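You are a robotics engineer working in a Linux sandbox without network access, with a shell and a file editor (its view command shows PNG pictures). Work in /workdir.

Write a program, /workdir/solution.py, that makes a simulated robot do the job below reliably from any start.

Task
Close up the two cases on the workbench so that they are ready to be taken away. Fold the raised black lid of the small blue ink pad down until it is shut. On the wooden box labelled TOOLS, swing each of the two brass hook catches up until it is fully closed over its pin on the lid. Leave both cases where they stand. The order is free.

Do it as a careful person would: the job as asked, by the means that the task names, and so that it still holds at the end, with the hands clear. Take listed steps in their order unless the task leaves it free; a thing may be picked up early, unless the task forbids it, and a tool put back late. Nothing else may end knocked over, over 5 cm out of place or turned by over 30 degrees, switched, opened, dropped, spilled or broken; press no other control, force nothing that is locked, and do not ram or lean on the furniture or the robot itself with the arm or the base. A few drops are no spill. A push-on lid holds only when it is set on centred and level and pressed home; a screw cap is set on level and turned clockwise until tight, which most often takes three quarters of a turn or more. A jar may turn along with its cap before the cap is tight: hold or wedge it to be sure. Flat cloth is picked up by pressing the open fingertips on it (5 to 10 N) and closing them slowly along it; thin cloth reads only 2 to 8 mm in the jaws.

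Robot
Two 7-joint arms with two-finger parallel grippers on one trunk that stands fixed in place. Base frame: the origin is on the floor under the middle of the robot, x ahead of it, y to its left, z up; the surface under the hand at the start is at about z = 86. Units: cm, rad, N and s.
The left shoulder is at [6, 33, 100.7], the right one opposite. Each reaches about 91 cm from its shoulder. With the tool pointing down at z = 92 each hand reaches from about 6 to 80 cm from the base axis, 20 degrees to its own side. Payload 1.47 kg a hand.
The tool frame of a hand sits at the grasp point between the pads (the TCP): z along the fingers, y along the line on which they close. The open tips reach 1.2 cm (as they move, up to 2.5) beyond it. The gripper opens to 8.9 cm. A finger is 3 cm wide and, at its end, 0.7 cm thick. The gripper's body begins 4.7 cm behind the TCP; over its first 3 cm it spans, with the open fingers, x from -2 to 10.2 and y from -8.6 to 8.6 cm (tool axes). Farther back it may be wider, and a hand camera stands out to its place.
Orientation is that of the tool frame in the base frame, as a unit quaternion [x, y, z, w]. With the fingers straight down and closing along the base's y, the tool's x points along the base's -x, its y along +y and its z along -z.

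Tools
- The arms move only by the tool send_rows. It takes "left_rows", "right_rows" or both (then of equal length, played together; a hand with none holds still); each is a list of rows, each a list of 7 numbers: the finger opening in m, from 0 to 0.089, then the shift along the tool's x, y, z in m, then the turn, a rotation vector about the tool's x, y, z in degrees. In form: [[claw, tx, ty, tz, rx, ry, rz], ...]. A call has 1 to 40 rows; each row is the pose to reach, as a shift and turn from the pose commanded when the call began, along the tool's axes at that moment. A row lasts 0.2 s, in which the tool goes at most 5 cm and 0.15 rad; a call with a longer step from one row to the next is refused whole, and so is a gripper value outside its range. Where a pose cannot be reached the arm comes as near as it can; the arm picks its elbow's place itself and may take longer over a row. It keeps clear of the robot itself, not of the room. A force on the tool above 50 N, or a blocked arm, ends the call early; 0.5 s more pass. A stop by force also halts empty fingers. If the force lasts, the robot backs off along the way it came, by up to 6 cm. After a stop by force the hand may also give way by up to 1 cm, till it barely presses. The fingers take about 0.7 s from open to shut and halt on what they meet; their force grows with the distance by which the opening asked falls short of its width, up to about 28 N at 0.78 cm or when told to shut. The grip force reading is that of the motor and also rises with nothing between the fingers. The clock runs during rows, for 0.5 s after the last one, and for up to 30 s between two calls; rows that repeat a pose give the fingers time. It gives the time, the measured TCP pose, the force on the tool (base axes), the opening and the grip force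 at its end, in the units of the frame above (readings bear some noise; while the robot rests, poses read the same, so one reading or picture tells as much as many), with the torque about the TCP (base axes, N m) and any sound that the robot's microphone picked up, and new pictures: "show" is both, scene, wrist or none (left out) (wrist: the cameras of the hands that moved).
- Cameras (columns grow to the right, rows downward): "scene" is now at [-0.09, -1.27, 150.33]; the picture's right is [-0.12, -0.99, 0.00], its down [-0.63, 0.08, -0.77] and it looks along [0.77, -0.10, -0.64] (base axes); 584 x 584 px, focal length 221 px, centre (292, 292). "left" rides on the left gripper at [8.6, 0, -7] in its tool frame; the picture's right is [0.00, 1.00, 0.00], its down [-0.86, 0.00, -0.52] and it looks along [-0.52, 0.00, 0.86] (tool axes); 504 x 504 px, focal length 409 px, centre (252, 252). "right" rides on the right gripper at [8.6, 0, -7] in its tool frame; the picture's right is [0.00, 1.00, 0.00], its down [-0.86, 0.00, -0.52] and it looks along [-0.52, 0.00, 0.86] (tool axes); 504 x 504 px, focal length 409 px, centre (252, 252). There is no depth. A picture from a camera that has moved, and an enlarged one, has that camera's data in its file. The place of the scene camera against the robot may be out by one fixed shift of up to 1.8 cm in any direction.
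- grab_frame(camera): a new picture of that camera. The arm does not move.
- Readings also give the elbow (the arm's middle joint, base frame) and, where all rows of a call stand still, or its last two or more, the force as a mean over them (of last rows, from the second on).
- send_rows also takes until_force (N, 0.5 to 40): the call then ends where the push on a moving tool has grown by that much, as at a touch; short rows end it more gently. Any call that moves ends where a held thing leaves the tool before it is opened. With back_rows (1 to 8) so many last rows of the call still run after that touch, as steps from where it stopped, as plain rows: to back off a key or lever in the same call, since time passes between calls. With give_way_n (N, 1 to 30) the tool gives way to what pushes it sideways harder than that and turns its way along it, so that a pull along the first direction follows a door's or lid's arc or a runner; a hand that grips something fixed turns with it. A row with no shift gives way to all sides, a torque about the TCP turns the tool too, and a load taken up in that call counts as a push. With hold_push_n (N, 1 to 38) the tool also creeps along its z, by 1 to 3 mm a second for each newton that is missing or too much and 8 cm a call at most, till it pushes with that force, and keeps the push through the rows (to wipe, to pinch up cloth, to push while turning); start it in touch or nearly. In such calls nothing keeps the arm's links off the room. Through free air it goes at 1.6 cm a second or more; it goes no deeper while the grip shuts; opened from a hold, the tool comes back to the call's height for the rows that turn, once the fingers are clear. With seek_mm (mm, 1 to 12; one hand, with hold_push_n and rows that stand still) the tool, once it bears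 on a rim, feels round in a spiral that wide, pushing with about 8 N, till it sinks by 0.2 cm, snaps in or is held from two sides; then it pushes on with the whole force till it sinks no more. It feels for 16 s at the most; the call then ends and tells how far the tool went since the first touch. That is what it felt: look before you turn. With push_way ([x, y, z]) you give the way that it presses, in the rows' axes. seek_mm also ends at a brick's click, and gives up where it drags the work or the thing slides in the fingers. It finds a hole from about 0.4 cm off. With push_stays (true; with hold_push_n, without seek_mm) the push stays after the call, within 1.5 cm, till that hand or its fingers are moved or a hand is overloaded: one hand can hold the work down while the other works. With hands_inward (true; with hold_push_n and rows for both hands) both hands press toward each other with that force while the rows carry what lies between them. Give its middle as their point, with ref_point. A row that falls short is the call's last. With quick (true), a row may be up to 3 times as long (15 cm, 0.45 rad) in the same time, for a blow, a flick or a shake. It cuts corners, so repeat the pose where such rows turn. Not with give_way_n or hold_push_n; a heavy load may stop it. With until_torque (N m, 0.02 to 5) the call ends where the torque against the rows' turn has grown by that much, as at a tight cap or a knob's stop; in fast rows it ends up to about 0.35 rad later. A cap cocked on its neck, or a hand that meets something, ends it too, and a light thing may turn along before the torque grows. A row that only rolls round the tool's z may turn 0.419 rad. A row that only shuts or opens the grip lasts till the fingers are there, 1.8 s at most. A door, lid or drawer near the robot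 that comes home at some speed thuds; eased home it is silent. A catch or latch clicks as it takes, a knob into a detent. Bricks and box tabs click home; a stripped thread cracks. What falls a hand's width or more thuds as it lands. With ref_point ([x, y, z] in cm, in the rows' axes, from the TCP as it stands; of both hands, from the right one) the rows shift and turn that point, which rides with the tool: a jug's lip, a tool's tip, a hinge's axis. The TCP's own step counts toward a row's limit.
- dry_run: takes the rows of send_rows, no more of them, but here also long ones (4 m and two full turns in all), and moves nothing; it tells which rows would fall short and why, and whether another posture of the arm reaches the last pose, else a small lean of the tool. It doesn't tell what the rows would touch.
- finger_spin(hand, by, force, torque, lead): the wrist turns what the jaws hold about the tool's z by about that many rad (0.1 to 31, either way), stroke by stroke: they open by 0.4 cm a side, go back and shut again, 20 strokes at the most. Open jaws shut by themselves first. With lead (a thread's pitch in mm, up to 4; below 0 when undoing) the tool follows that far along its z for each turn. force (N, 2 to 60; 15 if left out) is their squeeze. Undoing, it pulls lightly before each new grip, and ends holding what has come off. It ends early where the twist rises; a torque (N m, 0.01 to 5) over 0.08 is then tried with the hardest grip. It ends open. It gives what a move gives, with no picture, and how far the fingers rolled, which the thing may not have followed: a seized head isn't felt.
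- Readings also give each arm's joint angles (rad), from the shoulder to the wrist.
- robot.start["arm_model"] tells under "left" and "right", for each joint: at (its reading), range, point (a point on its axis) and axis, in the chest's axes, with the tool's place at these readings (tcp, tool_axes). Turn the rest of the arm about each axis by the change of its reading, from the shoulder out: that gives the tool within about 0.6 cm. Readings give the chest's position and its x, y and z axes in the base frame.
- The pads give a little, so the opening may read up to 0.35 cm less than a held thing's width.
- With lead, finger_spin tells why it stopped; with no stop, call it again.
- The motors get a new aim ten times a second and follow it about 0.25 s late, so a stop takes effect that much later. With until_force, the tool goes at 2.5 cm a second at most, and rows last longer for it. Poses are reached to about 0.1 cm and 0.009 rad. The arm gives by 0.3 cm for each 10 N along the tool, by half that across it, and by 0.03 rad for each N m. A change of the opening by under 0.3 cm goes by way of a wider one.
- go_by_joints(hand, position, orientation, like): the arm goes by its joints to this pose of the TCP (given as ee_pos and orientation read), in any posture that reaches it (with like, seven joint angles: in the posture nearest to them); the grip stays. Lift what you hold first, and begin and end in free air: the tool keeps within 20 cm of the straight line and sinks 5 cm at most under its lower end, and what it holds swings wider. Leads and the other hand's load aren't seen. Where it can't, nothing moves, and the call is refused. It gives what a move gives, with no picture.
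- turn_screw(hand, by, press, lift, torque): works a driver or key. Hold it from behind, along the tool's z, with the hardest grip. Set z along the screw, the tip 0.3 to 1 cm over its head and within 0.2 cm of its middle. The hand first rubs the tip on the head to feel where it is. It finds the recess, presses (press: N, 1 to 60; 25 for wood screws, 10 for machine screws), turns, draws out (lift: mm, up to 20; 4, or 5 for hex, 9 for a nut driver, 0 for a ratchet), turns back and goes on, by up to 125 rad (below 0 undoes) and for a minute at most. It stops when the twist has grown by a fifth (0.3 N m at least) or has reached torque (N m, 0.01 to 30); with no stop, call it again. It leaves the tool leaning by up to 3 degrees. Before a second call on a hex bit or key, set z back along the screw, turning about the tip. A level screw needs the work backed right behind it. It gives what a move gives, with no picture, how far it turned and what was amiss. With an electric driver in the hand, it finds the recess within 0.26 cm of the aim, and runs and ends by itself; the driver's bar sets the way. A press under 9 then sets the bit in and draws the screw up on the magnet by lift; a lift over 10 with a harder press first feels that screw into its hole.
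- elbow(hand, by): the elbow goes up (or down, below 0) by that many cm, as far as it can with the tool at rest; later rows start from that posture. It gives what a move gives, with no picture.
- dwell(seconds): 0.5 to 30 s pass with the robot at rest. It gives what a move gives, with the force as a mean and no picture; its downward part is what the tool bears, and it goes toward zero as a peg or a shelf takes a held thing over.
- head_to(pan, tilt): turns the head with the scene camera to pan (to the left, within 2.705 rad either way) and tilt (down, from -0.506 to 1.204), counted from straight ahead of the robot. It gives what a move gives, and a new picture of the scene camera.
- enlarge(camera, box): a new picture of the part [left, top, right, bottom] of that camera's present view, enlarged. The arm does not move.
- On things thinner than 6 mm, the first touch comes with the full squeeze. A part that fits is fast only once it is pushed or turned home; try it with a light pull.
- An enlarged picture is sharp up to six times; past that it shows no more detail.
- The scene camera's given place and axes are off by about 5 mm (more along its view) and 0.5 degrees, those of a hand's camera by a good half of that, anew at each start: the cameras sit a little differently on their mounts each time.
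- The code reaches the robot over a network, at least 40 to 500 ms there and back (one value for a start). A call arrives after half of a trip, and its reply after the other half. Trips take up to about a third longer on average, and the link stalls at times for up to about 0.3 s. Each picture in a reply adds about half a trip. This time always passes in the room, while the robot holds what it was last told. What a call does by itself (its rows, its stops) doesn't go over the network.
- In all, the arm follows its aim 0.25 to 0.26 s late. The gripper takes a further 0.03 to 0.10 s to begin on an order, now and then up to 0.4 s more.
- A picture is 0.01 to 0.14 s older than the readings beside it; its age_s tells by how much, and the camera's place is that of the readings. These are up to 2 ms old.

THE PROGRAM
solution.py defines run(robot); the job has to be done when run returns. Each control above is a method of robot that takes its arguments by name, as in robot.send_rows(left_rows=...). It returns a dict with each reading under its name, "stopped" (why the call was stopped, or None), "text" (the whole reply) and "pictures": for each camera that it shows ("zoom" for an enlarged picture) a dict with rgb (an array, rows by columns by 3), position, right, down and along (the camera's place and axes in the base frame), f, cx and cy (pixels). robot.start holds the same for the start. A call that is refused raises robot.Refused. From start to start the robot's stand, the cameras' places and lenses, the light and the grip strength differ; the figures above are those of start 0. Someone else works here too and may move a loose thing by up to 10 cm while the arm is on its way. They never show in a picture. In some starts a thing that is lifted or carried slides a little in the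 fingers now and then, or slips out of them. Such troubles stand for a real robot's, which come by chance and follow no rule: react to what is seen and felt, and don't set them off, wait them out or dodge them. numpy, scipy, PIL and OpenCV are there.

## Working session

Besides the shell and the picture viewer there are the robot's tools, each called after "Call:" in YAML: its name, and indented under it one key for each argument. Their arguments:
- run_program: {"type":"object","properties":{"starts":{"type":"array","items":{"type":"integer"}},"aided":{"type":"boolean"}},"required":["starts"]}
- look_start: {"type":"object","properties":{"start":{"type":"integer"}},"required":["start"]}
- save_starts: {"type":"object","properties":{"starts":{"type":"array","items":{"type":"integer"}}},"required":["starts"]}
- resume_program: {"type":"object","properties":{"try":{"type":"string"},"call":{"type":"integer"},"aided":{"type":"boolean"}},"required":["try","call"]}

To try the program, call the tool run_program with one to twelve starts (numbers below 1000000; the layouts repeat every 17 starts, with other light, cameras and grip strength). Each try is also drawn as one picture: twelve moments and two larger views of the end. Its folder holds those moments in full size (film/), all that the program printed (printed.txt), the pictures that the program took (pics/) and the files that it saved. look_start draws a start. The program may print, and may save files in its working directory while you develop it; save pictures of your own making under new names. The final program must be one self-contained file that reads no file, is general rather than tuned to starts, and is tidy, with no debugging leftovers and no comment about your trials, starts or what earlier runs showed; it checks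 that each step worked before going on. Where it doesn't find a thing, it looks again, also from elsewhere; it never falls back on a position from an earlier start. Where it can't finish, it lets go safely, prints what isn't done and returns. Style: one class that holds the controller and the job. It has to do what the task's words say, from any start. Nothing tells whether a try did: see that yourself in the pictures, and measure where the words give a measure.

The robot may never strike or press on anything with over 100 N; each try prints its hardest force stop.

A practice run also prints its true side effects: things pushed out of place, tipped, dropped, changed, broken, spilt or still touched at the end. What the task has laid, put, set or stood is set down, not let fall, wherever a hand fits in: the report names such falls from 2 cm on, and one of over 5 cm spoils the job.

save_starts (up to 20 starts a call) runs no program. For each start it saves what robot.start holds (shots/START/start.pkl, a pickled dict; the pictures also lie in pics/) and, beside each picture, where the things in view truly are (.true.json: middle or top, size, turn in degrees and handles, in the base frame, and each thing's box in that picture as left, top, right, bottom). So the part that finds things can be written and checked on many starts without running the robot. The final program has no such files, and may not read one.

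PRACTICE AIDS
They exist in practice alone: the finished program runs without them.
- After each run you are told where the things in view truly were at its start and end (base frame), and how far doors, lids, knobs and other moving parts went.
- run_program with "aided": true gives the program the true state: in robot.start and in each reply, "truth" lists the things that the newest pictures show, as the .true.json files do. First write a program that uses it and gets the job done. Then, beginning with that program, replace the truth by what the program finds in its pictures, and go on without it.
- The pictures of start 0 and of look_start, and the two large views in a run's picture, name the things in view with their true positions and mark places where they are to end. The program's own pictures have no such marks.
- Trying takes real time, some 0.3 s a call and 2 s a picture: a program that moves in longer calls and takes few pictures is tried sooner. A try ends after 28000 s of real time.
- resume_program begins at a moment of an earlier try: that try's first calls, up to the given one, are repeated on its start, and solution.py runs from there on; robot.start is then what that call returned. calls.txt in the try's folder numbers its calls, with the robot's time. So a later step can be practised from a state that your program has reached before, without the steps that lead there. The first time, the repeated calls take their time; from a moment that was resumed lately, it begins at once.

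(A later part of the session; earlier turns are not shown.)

```bash
cd /workdir; ls; ls dev runs; cat dev/final.py
```

```text
dev
pics
runs
shots
solution.py
start0
dev:
aided.py
base.py
brief.py
data.py
data2.py
exp1.py
exp2.py
exp3.py
final.py
logwrap.py
offline.py
sheet.py
sol1.py
tri.py
vis.py

runs:
002_start0
003_start0
004_start0
005_start1
006_start1
007_start1
008_start1
009_start1
010_start10
010_start11
010_start12
010_start13
010_start2
010_start3
010_start4
010_start5
010_start6
010_start7
010_start8
010_start9
011_start20
011_start21
012_start22
012_start23
012_start24
012_start25
012_start26
012_start27
012_start28
012_start29
013_start25
014_start25
015_start25
016_start24
016_start25
016_start26
016_start30
016_start31
016_start32
016_start33
016_start34
"""Folds the ink pad's lid shut and closes the two hooks of the TOOLS box. Units: cm, degrees, N."""
import itertools

import cv2
import numpy as np
from scipy.spatial.transform import Rotation


class CaseCloser:
    """Finds each hinged part by fitting a block model to the edges in a picture, and swings it shut.

    The state of a part is [x, y, z, yaw, angle]: the middle of its hinge in the base frame, the turn
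    of its case about the vertical, and how far it stands open. A pose is (TCP position, rotation).
    """

    BENCH = 86.0
    UP = np.array([0.0, 0.0, 1.0])
    SIDES = {'left': 1, 'right': -1}
    OPEN, STRADDLE = 8.9, 2.6       # finger openings
    FINGERTIP = 2.4                 # reach of the nearly shut fingers beyond the TCP
    LID_LENGTH = 7.9
    SHUT = 2.5                      # largest measured angle that counts as shut
    ATTEMPTS = 4
    DIRECTIONS = 8                  # edge directions told apart in a picture

    # Blocks are (x0, x1, y0, y1, z0, z1) about the hinge, which runs along x; a part opens toward +y.
    PAD = dict(
        fixed=[(-5.5, 5.5, -7.3, -0.1, -1.6, 0.0),          # tray
               (-5.2, 5.2, -6.95, -0.4, 0.0, 0.0)],         # ink
        swinging=[(-5.5, 5.5, -LID_LENGTH, -0.15, 0.0, 0.2)],
        mark=(0.0, -3.7, 0.0), height=1.6, widest=150)
    BOX = dict(
        fixed=[(-20.0, 0.0, -30.5, 5.5, -13.4, 3.65),       # body
               (-20.0, 0.0, -30.5, 5.5, 3.65, 4.5),         # lid
               (0.0, 2.0, -22.5, -2.5, 3.8, 4.5),           # lip of the lid
               (0.0, 0.0, -17.0, -8.0, -6.35, -3.5),        # label
               (0.0, 1.4, -0.28, 0.28, 3.87, 4.43)],        # pin
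        swinging=[(0.1, 0.6, -0.7, 1.3, -0.7, 0.7),         # hub
                  (0.1, 0.6, 0.45, 1.3, 0.7, 4.45),         # arm
                  (0.1, 0.6, -0.75, 1.3, 4.45, 5.05),       # nose
                  (0.6, 2.3, 0.7, 1.3, 2.55, 4.4)],         # thumb tab
        mark=(0.0, -12.5, -4.9), height=13.4, widest=100)
    PARTS = (dict(PAD, name='ink pad lid', hook=None, mirror=(1, 1, 1)),
             dict(BOX, name='right hook', hook='right', mirror=(-1, -1, 1)),
             dict(BOX, name='left hook', hook='left', mirror=(-1, 1, 1)))

    def __init__(self, robot):
        self.robot = robot
        self.readings = robot.start
        self.opening = dict.fromkeys(self.SIDES, self.OPEN)
        self.random = np.random.default_rng(0)
        self.parts = [dict(part, wires=self.wire_frame(part)) for part in self.PARTS]

    # ---------------------------------------------------------------- the job

    def run(self):
        for part in self.parts:
            try:
                problem = self.close(part)
            except self.robot.Refused as refusal:
                problem = f'a call was refused ({refusal})'
            print(f"NOT DONE: {part['name']}: {problem}" if problem else f"{part['name']}: shut")
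        try:
            self.park()
        except self.robot.Refused as refusal:
            print(f'NOT DONE: parking the hands ({refusal})')

    def close(self, part):
        """Works on a part until it is seen shut. Returns what is wrong, or None."""
        state = self.search(part, None)
        if state is None:
            return 'not found'
        hand = part['hook'] or ('right' if abs(state[3]) <= 90 else 'left')
        state = self.inspect(part, hand, state, 'far')
        for attempt in range(self.ATTEMPTS):
            if state is None or state[4] < self.SHUT:
                break
            if part['hook']:
                self.swing_hook(part, hand, state, force=3.5 + attempt)
            elif state[4] > 40:
                self.fold_lid(part, hand, state)
            else:
                self.press_lid(part, hand, state)
            state = self.inspect(part, hand, np.r_[state[:4], 0], 'near')
        if state is None:
            return 'no clear view of it'
        return None if state[4] < self.SHUT else f'still {state[4]:.0f} degrees open'

    def search(self, part, last):
        """Looks for a part all over the bench, from one viewpoint after another."""
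        for picture in self.overviews():
            state = self.locate(part, picture, last, least=0.3)
            if state is not None:
                return state
        return None

    def overviews(self):
        self.park()
        for pan in (0.0, 0.5, -0.5):
            scene = self.robot.head_to(pan=pan, tilt=0.8)['pictures']['scene']
            box = [int(scene[centre] + way * scene['f'] / 2) for way in (-1, 1) for centre in ('cx', 'cy')]
            yield self.robot.enlarge(camera='scene', box=box)['pictures']['zoom']
        for hand, side in self.SIDES.items():
            self.travel(hand, (np.array([36, 8 * side, self.BENCH + 36]), self.tool(pitch=8)))
            picture = self.robot.grab_frame(camera=hand)['pictures'][hand]
            self.park()
            yield picture

    def inspect(self, part, hand, state, view):
        """Measures a part from close by, stepping back to a wider view whenever it is not seen.

        A measurement counts only where it agrees with the one before, so the case has not just moved.
        """
        for _ in range(8):
            pose = self.viewpoint(part, hand, state, view)
            if view == 'far':
                self.travel(hand, pose)
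            elif not self.move(hand, [pose], self.OPEN if part['hook'] else self.STRADDLE, guard=6):
                view = 'far'
                continue
            seen = self.locate(part, self.robot.grab_frame(camera=hand)['pictures'][hand], state, least=0.42)
            if seen is None and view == 'far':
                state = self.search(part, state)
                if state is None:
                    break
            elif seen is None:
                view = 'far'
            elif view == 'near' and np.linalg.norm(seen[:2] - state[:2]) < 1 and abs(seen[3] - state[3]) < 4:
                return seen
            else:
                state, view = seen, 'near'
        return None

    def viewpoint(self, part, hand, state, view):
        """The pose from which the hand's camera has the 'far' or the 'near' view of a part."""
        if part['hook']:
            offset, pitch = ((17, -5, 13), 30) if view == 'far' else ((8, 1.5, 7), 50)
        elif view == 'far':
            offset, pitch = (0, -3.6, 24), -12
        else:
            edge = -self.LID_LENGTH * np.cos(np.radians(state[4]))
            offset, pitch = (0, max(edge, -2), self.LID_LENGTH + self.FINGERTIP + 3), 0
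        return state[:3] + self.axes(part, state)[0] @ offset, self.tool(state[3], pitch)

    def fold_lid(self, part, hand, state):
        """Takes the lid's edge loosely between the fingers and leads it down along its arc."""
        side, start = self.SIDES[hand], state[4]
        front = -self.axes(part, state)[0][:, 1]

        def around_edge(angle, depth, off_middle):
            tool = self.tool(state[3], lean=side * np.interp(angle, (20, 90, 110, 150), (-50, 0, 0, 30)))
            edge = state[:3] + self.axes(part, np.r_[state[:4], angle])[1] @ (0, -self.LID_LENGTH, 0)
            return edge - tool.apply((0, side * off_middle, self.FINGERTIP - depth)), tool

        if (self.move(hand, [around_edge(start, -2.5, 0)], self.STRADDLE, guard=4)
                and self.move(hand, [around_edge(start, 1.8, 0)], step=0.5, guard=3)):
            # The lid comes to lie on the front finger, which slides out from under it at the end.
            angles = np.r_[np.linspace(start - 10, 20, 15), np.linspace(17, 8, 6), np.linspace(7, -1, 12)]
            arc = [around_edge(angle, np.interp(angle, (10, 20, 50), (0.85, 1.5, 1.8)), self.STRADDLE / 2)
                   for angle in angles]
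            position, tool = arc[-1]
            self.move(hand, arc + [(position + 0.4 * k * front, tool) for k in range(1, 5)], step=2, guard=3)
        position, tool = self.pose(hand)
        self.move(hand, [(position + tool.apply((0, 0, -5)), tool)], step=1)

    def press_lid(self, part, hand, state):
        """Presses a lid that is only ajar down with the fingertips."""
        tool = self.tool(state[3])
        spot = state[:3] + self.axes(part, state)[0] @ (0, -5, self.FINGERTIP)
        above = (spot + (5 * np.tan(np.radians(state[4])) + 2.5) * self.UP, tool)
        if self.move(hand, [above], 0, guard=4):
            self.move(hand, [(spot - 0.5 * self.UP, tool)], step=0.2, guard=3)
        self.move(hand, [(self.pose(hand)[0] + 3 * self.UP, tool)], step=1)

    def swing_hook(self, part, hand, state, force):
        """Lifts the hook by its tab with the shut fingers and pushes it over until it bears on the pin."""
        tool = self.tool(state[3], pitch=55)
        finger_edge = tool.apply((-1.5, -1.3 * self.SIDES[hand], 0.5))
        front, outward, _ = self.axes(part, state)[0].T

        def at_tab(angle, clearance=0.0):
            tab = (2.5 + clearance, 1.3, np.interp(angle, (20, 70), (4.3, 3.3)))
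            return state[:3] + self.axes(part, np.r_[state[:4], angle])[1] @ tab - finger_edge, tool

        start = state[4] + 25
        if (self.move(hand, [at_tab(start, 3.5)], 0, guard=4)
                and self.move(hand, [at_tab(start)], step=0.5, guard=3)):
            if self.move(hand, [at_tab(angle) for angle in np.linspace(start, 8, 18)[1:]], guard=10):
                self.move(hand, [at_tab(angle) for angle in np.arange(6.5, -18, -1.5)], guard=force)
        free = self.pose(hand)[0] + 0.8 * outward
        self.move(hand, [(free, tool), (free + 4 * front, tool)], step=1)

    # ---------------------------------------------------------------- the arms

    @staticmethod
    def tool(yaw=0.0, pitch=0.0, lean=0.0):
        """Fingers down, then pitched forward, leant to the left and turned with a case (either way round)."""
        turn = Rotation.from_euler('ZXY', [(yaw + 90) % 180 - 90, lean, -pitch], degrees=True)
        return turn * Rotation.from_quat([0, 1, 0, 0])

    def pose(self, hand):
        return np.array(self.readings[f'{hand}_ee_pos']), Rotation.from_quat(self.readings[f'{hand}_orientation'])

    def is_at(self, hand, pose):
        position, tool = self.pose(hand)
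        return np.linalg.norm(position - pose[0]) < 0.8 and (tool.inv() * pose[1]).magnitude() < 0.06

    def move(self, hand, poses, opening=None, step=3.5, guard=None):
        """Goes straight from pose to pose, stopping at a push of guard N. Tells whether it got there."""
        if opening is not None:
            self.opening[hand] = opening
        path = []
        for (start, start_tool), (end, end_tool) in zip([self.pose(hand)] + poses, poses):
            turn = (start_tool.inv() * end_tool).as_rotvec()
            count = int(max(np.linalg.norm(end - start) / step, np.linalg.norm(turn) / 0.12)) + 1
            path += [(start + share * (end - start), start_tool * Rotation.from_rotvec(share * turn))
                     for share in np.arange(1, count + 1) / count]
        options = {'until_force': guard} if guard else {}
        for first in range(0, len(path), 40):
            origin, frame = self.pose(hand)
            rows = [np.r_[self.opening[hand] / 100, frame.inv().apply(position - origin) / 100,
                          (frame.inv() * tool).as_rotvec(degrees=True)].round(5).tolist()
                    for position, tool in path[first:first + 40]]
            self.readings = self.robot.send_rows(**{f'{hand}_rows': rows}, **options)
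            if self.readings['stopped'] or not self.is_at(hand, path[first + len(rows) - 1]):
                return False
        return True

    def travel(self, hand, pose):
        """Goes to a pose high in free air with open fingers, by the joints if the straight way falls short."""
        if not self.move(hand, [pose], self.OPEN) and not self.readings['stopped']:
            self.readings = self.robot.go_by_joints(hand=hand, position=pose[0].tolist(),
                                                    orientation=pose[1].as_quat().tolist())

    def park(self):
        """Raises both hands to their own sides, clear of the cases and of the head's view."""
        for hand, side in self.SIDES.items():
            pose = np.array([36, 29 * side, self.BENCH + 36]), self.tool()
            if not self.is_at(hand, pose):
                self.travel(hand, pose)

    # ---------------------------------------------------------------- finding the parts

    def locate(self, part, picture, last, least):
        """The state that explains a picture best, or None if less than `least` of its outline is found."""
        maps = self.edge_maps(picture)
        fits = [self.fit(part, guess, picture, maps) for guess in self.guesses(part, picture, last)]
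        gain, found, state = max(fits, key=lambda fit: fit[0], default=(0, 0, None))
        if gain < 20 or found < least:
            return None
        # The cases stand on the bench, whose height is known better than a camera's.
        if abs(state[2] - self.BENCH - part['height']) < 1.2:
            state[2] = self.BENCH + part['height']
        return state

    def guesses(self, part, picture, last):
        """Rough states: the last one, and those that go with a white label, blue ink or a shut black lid."""
        red, _, blue = np.moveaxis(np.log(picture['rgb'].astype(np.float32) + 20), 2, 0)
        height = self.BENCH + part['height'] + part['mark'][2]
        if part['hook']:
            marks = [(middle, yaw % 180 - 90, 70)
                     for middle, yaw in self.patches(picture, blue, height, (7.5, 13), (1.5, 7))]
        else:
            marks = [(middle, yaw + way, 100) for way in (0, 180)
                     for middle, yaw in self.patches(picture, blue - red, height, (9, 13), (4.5, 9.5))]
            if last is not None and last[4] < self.SHUT:
                marks += [(middle, last[3] + (yaw - last[3] + 90) % 180 - 90, 0)
                          for middle, yaw in self.patches(picture, -red, height, (9, 13), (6, 9.5))
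                          if np.linalg.norm(middle - last[:3]) < 16]
        guesses = [] if last is None else [last]
        for middle, yaw, angle in marks:
            state = np.r_[middle, (yaw + 180) % 360 - 180, angle]
            state[:3] -= self.axes(part, state)[0] @ part['mark']
            guesses.append(state)
        return guesses

    def patches(self, picture, channel, height, lengths, widths):
        """Middle and yaw of each patch that stands out in a channel and, at this height, has such a size."""
        found = []
        channel = cv2.GaussianBlur(channel, (0, 0), 1.0)
        for level in np.linspace(channel.max(), channel.min(), 12)[1:-1]:
            for contour in cv2.findContours(np.uint8(channel > level), cv2.RETR_LIST, cv2.CHAIN_APPROX_SIMPLE)[0]:
                if cv2.contourArea(contour) < 80:
                    continue
                flat = np.float32(self.cast(picture, contour[:, 0], height)[:, :2])
                middle, (length, width), yaw = cv2.minAreaRect(flat)
                if length < width:
                    length, width, yaw = width, length, yaw + 90
                if (lengths[0] < length < lengths[1] and widths[0] < width < widths[1]
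                        and cv2.contourArea(flat) > 0.7 * length * width
                        and all(np.linalg.norm(other[:2] - middle) > 1.5 for other, _ in found)):
                    found.append((np.r_[middle, height], yaw))
        return found

    def edge_maps(self, picture):
        """For each of several reaches in pixels, one map per direction of how near and clear an edge is."""
        image = cv2.GaussianBlur(np.log(picture['rgb'].astype(np.float32) + 20), (0, 0), 1.0)
        du, dv = (cv2.Sobel(image, cv2.CV_32F, *order) / 8 for order in ((1, 0), (0, 1)))
        uu, uv, vv = (du * du).sum(2), (du * dv).sum(2), (dv * dv).sum(2)
        slope, normal = np.sqrt(uu + vv), np.arctan2(2 * uv, uu - vv) / 2
        strength = slope ** 2 / (slope ** 2 + (3 * np.median(slope) + 0.005) ** 2)
        v, u = np.indices(slope.shape, dtype=np.float32)
        for way in (1, -1):
            beside = cv2.remap(slope, u + way * np.cos(normal), v + way * np.sin(normal), cv2.INTER_LINEAR)
            strength *= slope >= beside
        layers = [strength * np.exp(-8 * np.sin(normal - k * np.pi / self.DIRECTIONS) ** 2)
                  for k in range(self.DIRECTIONS)]
        maps = {}
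        for reach in (1, 2, 4, 8):
            disc = cv2.getStructuringElement(cv2.MORPH_ELLIPSE, (2 * reach + 1, 2 * reach + 1))
            maps[reach] = np.array([cv2.GaussianBlur(cv2.dilate(layer, disc), (0, 0), reach) for layer in layers])
        return maps

    def fit(self, part, guess, picture, maps):
        """Fits the case, then the angle, then both. Returns the two figures of `rate` and the state."""
        state = self.refine(part, guess, (1.0, 1.0, 0.6, 3.0, 3.0), picture, [maps[8], maps[4], maps[2]])
        state = max((np.r_[state[:4], angle] for angle in range(0, part['widest'] + 1, 3)),
                    key=lambda swung: self.rate(part, swung, picture, maps[2])[0])
        state = self.refine(part, state, (0.4, 0.4, 0.4, 1.0, 3.0), picture, [maps[4], maps[2], maps[1]])
        return (*self.rate(part, state, picture, maps[1]), state)

    def refine(self, part, guess, spread, picture, edge_maps):
        """Cross-entropy search round a guess, on ever sharper edge maps."""
        state, covariance = guess, np.diag(np.square(spread))
        for edges in edge_maps:
            outline = self.outline(part, state, picture)
            if len(outline[0]) < 20:
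                break
            for _ in range(4):
                states = self.random.multivariate_normal(state, covariance, 300)
                score = self.support(part, states, outline, picture, edges).mean(1)
                score -= 0.01 * np.square((states - guess) / spread).mean(1)
                best = states[np.argsort(-score)[:40]]
                state, covariance = best.mean(0), 1.4 * np.cov(best.T)
            covariance *= 2
        return state.copy()

    def rate(self, part, state, picture, edges):
        """How much more edge a state explains than chance would, and what share of its outline is found."""
        outline = self.outline(part, state, picture)
        support, swinging = self.support(part, state, outline, picture, edges), outline[1]
        if swinging.sum() < 10:
            return -np.inf, 0.0
        return (support - 0.3).sum(), min(support.mean(), support[swinging].mean())

    def support(self, part, state, outline, picture, edges):
        """The edge map's value under each point of an outline, for one state or for rows of states."""
        points, swinging, direction = outline
        pixels = np.rint(self.project(picture, self.place(part, state, points, swinging))).astype(int)
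        pixels = pixels.clip(0, np.subtract(edges.shape[:0:-1], 1))
        return edges[direction, pixels[..., 1], pixels[..., 0]]

    # ---------------------------------------------------------------- geometry

    @staticmethod
    def wire_frame(part):
        """Points along all edges of a part's blocks, the way each edge runs, and whether it swings."""
        wires = []
        for kind in ('swinging', 'fixed'):
            for block, axis in itertools.product(part[kind], range(3)):
                spans = [set(block[k:k + 2]) for k in (0, 2, 4)]
                spans[axis] = np.arange(block[2 * axis] + 0.1, block[2 * axis + 1] - 0.1, 0.2)
                wires += [(point, np.eye(3)[axis], kind == 'swinging') for point in itertools.product(*spans)]
        return [np.array(column) for column in zip(*wires)]

    def outline(self, part, state, picture):
        """The wire frame's points that the camera sees, thinned out, with each edge's direction there."""
        points, along, swinging = part['wires']
        placed = self.place(part, state, points, swinging)
        pixels = self.project(picture, placed)
        seen = np.all((pixels > 2) & (pixels < np.subtract(picture['rgb'].shape[1::-1], 3)), axis=1)
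        for kind, axes in zip(('fixed', 'swinging'), self.axes(part, state)):
            eye = (picture['position'] - state[:3]) @ axes
            rays = (placed - picture['position']) @ axes + 1e-9
            for block in part[kind]:
                low, high = np.add(block[::2], 0.02), np.subtract(block[1::2], 0.02)
                if np.all(low < high):
                    crossings = np.array([(low - eye) / rays, (high - eye) / rays])
                    enters, leaves = crossings.min(0).max(1), crossings.max(0).min(1)
                    seen &= enters >= np.minimum(leaves, 1)
        du, dv = (self.project(picture, self.place(part, state, points + 0.1 * along, swinging)) - pixels).T
        direction = np.rint(np.arctan2(du, -dv) / np.pi * self.DIRECTIONS).astype(int) % self.DIRECTIONS
        cells = (pixels // 5) @ (1e4, 10) + direction
        kept = np.flatnonzero(seen)[np.unique(cells[seen], return_index=True)[1]]
        return points[kept], swinging[kept], direction[kept]

    @staticmethod
    def axes(part, state):
        """Axes (as columns) of the case and of its swinging part, for one state or for rows of states."""
        case = Rotation.from_rotvec(state[..., 3:4] * (0, 0, 1), degrees=True).as_matrix() * part['mirror']
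        return case, case @ Rotation.from_rotvec(state[..., 4:5] * (-1, 0, 0), degrees=True).as_matrix()

    def place(self, part, state, points, swinging):
        """A part's own points in the base frame."""
        fixed, swung = (points @ np.swapaxes(axes, -1, -2) for axes in self.axes(part, state))
        return np.where(swinging[:, None], swung, fixed) + state[..., None, :3]

    @staticmethod
    def project(picture, points):
        """The pixels at which points of the base frame appear."""
        view = (points - picture['position']) @ np.transpose([picture[k] for k in ('right', 'down', 'along')])
        return view[..., :2] / np.maximum(view[..., 2:], 1e-3) * picture['f'] + (picture['cx'], picture['cy'])

    @staticmethod
    def cast(picture, pixels, height):
        """The points at this height that appear at these pixels."""
        view = np.c_[(pixels - (picture['cx'], picture['cy'])) / picture['f'], np.ones(len(pixels))]
        rays = view @ np.array([picture[k] for k in ('right', 'down', 'along')])
        return picture['position'] + rays * (height - picture['position'][2]) / np.minimum(rays[:, 2:], -1e-3)


def run(robot):
    CaseCloser(robot).run()
```

```bash
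cd /workdir; cat dev/exp3.py; echo -----; cat dev/logwrap.py; echo ------; cat dev/brief.py
```

```text
def run(robot):
    s=CaseCloser(robot); print(robot.start['text'][:900])
    robot.grab_frame(camera='left')
    robot.enlarge(camera='left',box=[150,250,350,450])
    s.move('right',[(np.array([40,-3,112.]),s.tool(50,55))])
    s.move('right',[(np.array([45,2,106.]),s.tool(50,62))],guard=5)
    p=robot.grab_frame(camera='right')['pictures']['right']
    u,v=s.project(p,np.array([56.5,16.5,102.5])); print(u,v)
    robot.enlarge(camera='right',box=[int(u-70),int(v-70),int(u+70),int(v+70)])
    p=robot.grab_frame(camera='scene')['pictures']['scene']
    u,v=s.project(p,np.array([56.5,16.5,102.5]))
    robot.enlarge(camera='scene',box=[int(u-25),int(v-25),int(u+25),int(v+25)])
-----


import pickle
np.set_printoptions(precision=2,suppress=True,linewidth=200)
class Logged(CaseCloser):
    def log(s,*a):
        with open('log.txt','a') as f: print(s.readings.get('time_s'),*a,file=f)
    def fit(s,part,guess,picture,maps):
        r=super().fit(part,guess,picture,maps); s.fits.append(r); return r
    def locate(s,part,picture,last,*a,**k):
        s.fits=[]; r=super().locate(part,picture,last,*a,**k); s.n=getattr(s,'n',0)+1
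        F=sorted(s.fits,key=lambda f:-f[0])
        pickle.dump(dict(pic=picture,name=part['name'],last=last,seen=r),open('%02d.pkl'%s.n,'wb'))
        s.log('LOC',s.n,part['name'],r,'|',[(round(max(float(f[0]),-999)),round(float(f[1]),2),round(f[2][3]),round(f[2][4])) for f in F[:4]],F[0][2][2].round(2) if F else '')
        return r
    def move(s,hand,poses,*a,**k):
        r=super().move(hand,poses,*a,**k); L=s.readings
        s.log('MOVE',hand,len(poses),k,r,'goal',poses[-1][0],'err',L[hand+'_ee_pos']-poses[-1][0],round(float((s.pose(hand)[1].inv()*poses[-1][1]).magnitude()),3),'F',L[hand+'_ft_force'],(L['stopped'] or '')[:60],'q',L[hand+'_joint angles'],'THUD' if 'thud' in L['text'] else '')
        return r
def run(robot):
    Logged(robot).run()
------
import sys,glob,re
for d in sorted(glob.glob(f'runs/{sys.argv[1]}_start*'),key=lambda d:int(d.split('start')[1])):
    print('==',d); out=[]
    for l in open(d+'/log.txt'):
        w=l.split()
        if w[1]=='LOC':
            m=re.search(r'(lid|hook) (\[.*?\]|None) \| \[(\(.*?\))?',l); st=m.group(2)
            if st!='None': v=[float(x) for x in st[1:-1].split()]; st='%.1f,%.1f,%.0f°,%.0f'%(v[0],v[1],v[3],v[4])
            out.append('L%s[%s q%s]'%(w[3][0],st,m.group(3).split(',')[1].strip() if m.group(3) else ''))
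        elif w[1]=='MOVE':
            if ' False ' in l or int(w[3])>5 or 'THUD' in l:
                e=re.search(r'err (\[.*?\]) ([\d.]+)',l); v=[float(x) for x in e.group(1)[1:-1].split()]
                out.append('M%s%s(%.1f,%.1f,%.1f%s)%s'%(w[3],'!' if ' False ' in l else '',*v,' rot '+e.group(2) if float(e.group(2))>.03 else '','THUD' if 'THUD' in l else ''))
        else: out.append(l.strip())
    print(' '.join(out))
```

Call:
resume_program:
  try: "016_start25"
  call: 46

```text
start 25: the program ran to its end; ended at 136 s after 8 calls; force stops 0; side effects: tool box catch left is still touched; picture: runs/017_start25/film.png
truly, at the start (base frame, cm): ink pad lid middle [42.0, 4.5, 91.5], turned to 100.2 degrees (shut 0.0, open 150.0); left tool box catch middle [57.7, 17.0, 99.6], turned to 70.0 degrees (shut 0.0, open 70.0); right tool box catch middle [57.7, -13.1, 99.6], turned to 70.0 degrees (shut 0.0, open 70.0); ink pad middle [42.0, 0.0, 86.8], turned 0.0 degrees; tool box lid middle [67.9, 2.0, 103.5], turned to -0.0 degrees (shut 0.0, open 105.0); tool box middle [68.4, 2.0, 94.5], turned -90.0 degrees
truly, at the end (base frame, cm): ink pad lid middle [42.0, -0.2, 87.7], turned to -0.0 degrees (shut 0.0, open 150.0); left tool box catch middle [58.0, 15.8, 101.9], turned to 0.8 degrees (shut 0.0, open 70.0); right tool box catch middle [57.7, -10.6, 101.9], turned to 0.0 degrees (shut 0.0, open 70.0); ink pad middle [42.0, 0.0, 86.8], turned 0.0 degrees; tool box lid middle [68.1, 2.5, 103.5], turned to -0.0 degrees (shut 0.0, open 105.0); tool box middle [68.6, 2.5, 94.5], turned -91.0 degrees; marker cube middle [87.6, 28.5, 88.5], turned -90.0 degrees; paper sheet middle [85.0, 37.1, 86.0]
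truly, parts that move: ink pad lid turns from 0 (shut) to 150 (open) degrees: 100.2 at the start, -0 to 100.2 on the way, -0 at the end; left tool box catch turns from 0 (shut) to 70 (open) degrees: 70 at the start, 0.8 to 70 on the way, 0.8 at the end; right tool box catch turns from 0 (shut) to 70 (open) degrees: 70 at the start, -0 to 70 on the way, 0 at the end; tool box lid turns from 0 (shut) to 105 (open) degrees: -0 at the start, -0 to -0 on the way, -0 at the end
time_s: 127.3
left_ee_pos: [54.8, 17.22, 102.87]
left_orientation: [0.005, 0.887, 0.001, 0.462]
left_ft_force: [-0.5, 0.5, 0.1]
left_ft_torque: [0.0, 0.01, 0.03]
left_finger_gap: 0.01
left_grip_force: 22.2
left_joint angles: [0.077, -0.274, 0.178, 2.445, -1.422, 0.175, -1.548]
left_elbow: [3.1, 32.42, 130.43]
right_ee_pos: [36.1, -28.6, 122.37]
right_orientation: [0.0, 1.0, 0.001, -0.001]
right_ft_force: [0.8, -0.1, -0.3]
right_ft_torque: [0.02, 0.0, 0.0]
right_finger_gap: 8.88
right_grip_force: 0.1
right_joint angles: [1.477, -0.721, -0.656, 1.665, -0.464, 2.037, -2.41]
right_elbow: [7.92, -49.32, 125.68]
left joints allow a turn about the tool's z of: [1.396, -6.283]
chest position: [0.01, -0.01, 100.7]
chest axes: [[1.0, 0.0, 0.0], [0.0, 1.0, 0.0], [0.0, 0.0, 1.0]]
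head pan, tilt: [0.0, 0.799]
stopped in row 8 (left hand): the force on the tool changed by as much as was asked; the com
258.5935970899677 246.36517688551936
```

```bash
cd /workdir; cat runs/016_start25/calls.txt | cut -c1-200; python3 dev/brief.py 016; ls runs/017_start25 runs/017_start25/pics
```

```text
1 1.5 s send_rows
2 2.9 s send_rows
3 4.1 s head_to
4 4.3 s enlarge
5 8.1 s send_rows
6 8.2 s grab_frame
7 16.0 s send_rows
8 16.1 s grab_frame
9 19.9 s send_rows
10 22.3 s send_rows
11 31.6 s send_rows
12 33.2 s send_rows
13 39.5 s send_rows
14 39.6 s grab_frame
15 45.4 s send_rows
16 46.5 s head_to
17 46.6 s enlarge
18 50.1 s send_rows
19 50.3 s grab_frame
20 59.0 s send_rows
21 59.1 s grab_frame
22 67.0 s send_rows
23 69.2 s send_rows
24 73.2 s send_rows
25 74.5 s send_rows
26 76.1 s send_rows
27 78.5 s send_rows
28 78.6 s grab_frame
29 83.9 s send_rows
30 86.1 s send_rows
31 90.1 s send_rows
32 92.5 s send_rows
33 94.1 s send_rows
34 96.4 s send_rows
35 96.5 s grab_frame
36 101.0 s send_rows
37 102.1 s head_to
38 102.2 s enlarge
39 105.8 s send_rows
40 105.8 s grab_frame
41 116.0 s send_rows
42 116.2 s grab_frame
43 123.9 s send_rows
44 126.0 s send_rows
45 130.1 s send_rows
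46 131.2 s send_rows
47 133.0 s send_rows
48 135.3 s send_rows
49 135.4 s grab_frame
50 142.2 s send_rows
51 144.4 s send_rows
52 148.4 s send_rows
53 149.6 s send_rows
54 151.2 s send_rows
55 153.7 s send_rows
56 153.7 s grab_frame
57 160.8 s send_rows
58 162.8 s send_rows
59 166.8 s send_rows
60 169.4 s send_rows
61 171.0 s send_rows
62 173.3 s send_rows
63 173.4 s grab_frame
64 180.6 s send_rows
== runs/016_start24
Li[42.2,8.1,0°,103 q0.7] Li[41.9,8.4,-0°,102 q0.66] Li[41.7,8.4,-0°,100 q0.7] M37(-0.0,0.1,-0.0)THUD Li[41.7,8.6,-0°,-0 q0.76] Lr[58.7,-6.0,1°,72 q0.4] Lr[57.9,-5.8,-0°,70 q0.56] Lr[57.9,-5.8,0°,70 q0.64] M17!(0.1,-1.0,-0.3) Lr[57.9,-5.7,0°,33 q0.58] M17(0.1,-0.0,0.1) M17!(-0.0,-0.4,-0.1) Lr[57.8,-5.7,0°,-0 q0.64] Ll[58.2,19.1,1°,71 q0.39] Ll[58.4,19.7,-0°,70 q0.56] Ll[58.2,19.7,-1°,69 q0.6] M17(0.1,0.0,-0.1) M17!(-0.0,1.7,-0.4) Ll[58.2,19.7,-0°,12 q0.53] M17(0.0,-0.1,-0.0) M17!(-0.0,0.6,0.1) Ll[58.2,19.7,-0°,-1 q0.61]
== runs/016_start25
Li[42.4,2.7,0°,102 q0.68] Li[41.5,3.7,0°,101 q0.63] Li[41.6,3.8,1°,100 q0.65] M37(-0.2,0.1,0.2) Li[41.5,4.2,1°,0 q0.75] Lr[58.2,-11.6,1°,72 q0.39] Lr[58.1,-10.3,0°,68 q0.49] Lr[58.3,-10.4,1°,68 q0.57] M17(-0.1,-0.0,-0.0) M17!(-0.1,-1.8,-0.4) Lr[58.3,-10.4,1°,13 q0.5] M17(-0.0,-0.0,0.0) M17!(0.1,-1.4,-0.2) Lr[58.2,-10.4,1°,-1 q0.58] Ll[57.9,13.5,-0°,70 q0.41] Ll[58.2,14.5,-0°,70 q0.51] Ll[58.4,14.5,-0°,70 q0.63] M17(-0.2,-0.2,-0.1) M17!(-0.2,1.8,-0.6) Ll[58.3,14.5,-0°,16 q0.56] M17(-0.1,0.1,0.1) M17!(-0.0,1.8,-0.4) Ll[58.4,14.5,0°,17 q0.53] M17(0.1,0.0,-0.1) M17!(-0.0,1.3,-0.2) Ll[58.5,14.5,-0°,-0 q0.61]
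== runs/016_start26
Li[42.1,9.5,0°,102 q0.71] Li[42.2,8.7,-0°,102 q0.62] Li[42.1,8.7,-0°,100 q0.7] M37!(0.0,1.7,0.8) M1(-0.0,-0.1,-0.0)THUD Li[42.1,8.8,-0°,0 q0.74] Lr[58.2,-4.8,1°,68 q0.41] Lr[58.4,-5.5,-1°,69 q0.56] Lr[58.6,-5.5,0°,70 q0.63] M17(-0.0,-0.1,0.0) M17!(0.1,-1.4,-0.3) Lr[58.5,-5.5,0°,0 q0.7] Ll[58.1,20.3,0°,70 q0.37] Ll[58.4,19.6,-0°,69 q0.54] Ll[58.2,19.6,-0°,69 q0.6] M17(-0.1,-0.1,0.1) M17!(-0.0,1.8,-0.4) Ll[58.2,19.6,-0°,19 q0.56] M17(-0.1,0.0,-0.0) M17!(0.0,1.7,-0.4) Ll[58.2,19.6,-0°,14 q0.52] M17(0.0,-0.1,0.0) M17!(-0.0,0.6,-0.1) Ll[58.2,19.6,0°,-0 q0.58]
== runs/016_start30
Li[42.7,8.1,0°,102 q0.7] Li[42.4,8.2,-0°,101 q0.63] Li[42.3,8.3,-1°,100 q0.71] M37(-0.1,-0.1,0.1)THUD Li[42.4,8.5,-1°,1 q0.78] Lr[59.1,-6.1,1°,67 q0.39] Lr[58.7,-6.0,-1°,71 q0.5] Lr[58.7,-5.9,-0°,70 q0.61] M17(0.0,-0.1,-0.1) M17!(-0.0,-1.0,-0.0) Lr[58.7,-5.9,-0°,0 q0.59] Ll[58.9,19.0,0°,70 q0.33] Ll[59.2,19.8,0°,70 q0.56] Ll[59.2,19.7,-0°,70 q0.62] M1!(0.1,-0.1,0.0) Ll[59.2,19.7,0°,70 q0.63] M17(0.1,-0.0,0.0) M17!(-0.1,1.2,-0.2) Ll[59.2,19.7,-0°,-0 q0.61]
== runs/016_start31
Li[41.6,3.3,-0°,102 q0.71] Li[41.6,3.5,0°,101 q0.59] Li[41.5,3.5,0°,100 q0.65] M37(-0.1,0.1,-0.1)THUD Li[41.5,3.8,-1°,-0 q0.74] Lr[57.7,-10.9,1°,68 q0.43] Lr[57.8,-10.7,-0°,70 q0.45] Lr[58.0,-10.7,-0°,70 q0.58] M17(0.0,-0.0,-0.0) M17!(-0.0,-0.5,0.0) Lr[58.0,-10.7,0°,0 q0.59] Ll[57.3,14.2,0°,71 q0.39] Ll[58.8,14.6,-0°,70 q0.51] Ll[58.8,14.6,-0°,70 q0.61] M17(-0.0,0.0,0.1) M17!(0.0,1.2,-0.2) Ll[58.8,14.6,-1°,-0 q0.57]
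== runs/016_start32
Li[43.5,3.7,-0°,102 q0.72] Li[41.7,3.9,0°,101 q0.67] Li[41.6,3.9,-0°,100 q0.71] M37!(0.0,1.7,1.0) M1(-0.1,-0.1,-0.1)THUD Li[41.5,4.0,0°,-1 q0.77] Lr[59.4,-10.5,-0°,69 q0.42] Lr[57.8,-10.3,-0°,70 q0.51] Lr[58.0,-10.3,0°,70 q0.61] M17(-0.1,-0.1,0.0) M17!(0.0,-0.9,-0.1) Lr[58.0,-10.3,0°,0 q0.67] Ll[59.2,14.5,0°,70 q0.43] Ll[58.3,14.5,-0°,71 q0.54] Ll[58.3,14.6,-1°,70 q0.62] M17(-0.1,0.1,0.2) M17!(-0.1,1.9,-0.6) Ll[58.2,14.6,-0°,18 q0.6] M17(-0.0,-0.1,0.0) M17!(-0.0,0.7,-0.1) Ll[58.3,14.6,-1°,-1 q0.6]
== runs/016_start33
Li[43.7,3.8,-0°,101 q0.72] Li[42.2,3.6,0°,101 q0.71] Li[42.2,3.6,-0°,100 q0.71] M37(0.0,0.0,-0.0)THUD Li[42.1,3.9,-1°,-0 q0.78] Lr[59.5,-10.4,0°,72 q0.4] Lr[58.7,-10.6,-0°,71 q0.58] Lr[58.6,-10.6,-0°,70 q0.65] M17(0.0,-0.0,0.0) M17!(0.0,-1.2,-0.2) Lr[58.7,-10.6,0°,0 q0.67] Ll[59.5,14.6,0°,71 q0.36] Ll[58.8,14.1,-1°,70 q0.52] Ll[59.0,14.1,-0°,69 q0.61] M17(-0.0,-0.1,0.1) M17!(0.0,1.8,-0.4) Ll[59.1,14.1,-1°,-1 q0.55]
== runs/016_start34
Li[42.3,-2.4,-1°,102 q0.74] Li[41.8,-1.2,0°,101 q0.71] Li[41.8,-1.2,0°,100 q0.72] M37(0.1,-0.1,0.0)THUD Li[41.8,-0.9,0°,0 q0.77] Lr[58.0,-16.5,0°,68 q0.44] Lr[58.5,-15.3,0°,71 q0.56] Lr[58.6,-15.3,1°,70 q0.67] M17(0.1,0.0,0.1) M17!(-0.1,-1.5,-0.3) Lr[58.6,-15.3,0°,0 q0.67] Ll[57.8,8.6,-0°,69 q0.4] Ll[58.5,9.7,0°,70 q0.53] Ll[58.6,9.7,-0°,70 q0.63] M17(0.1,0.1,-0.0) M17!(-0.1,1.1,-0.1) Ll[58.6,9.7,-0°,1 q0.65]
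runs/017_start25:
calls.txt
film
film.png
pics
printed.txt
solution.py

runs/017_start25/pics:
065_left.json
065_left.png
066_zoom.json
066_zoom.png
070_right.json
070_right.png
071_zoom.json
071_zoom.png
072_scene.json
072_scene.png
073_zoom.json
073_zoom.png
```

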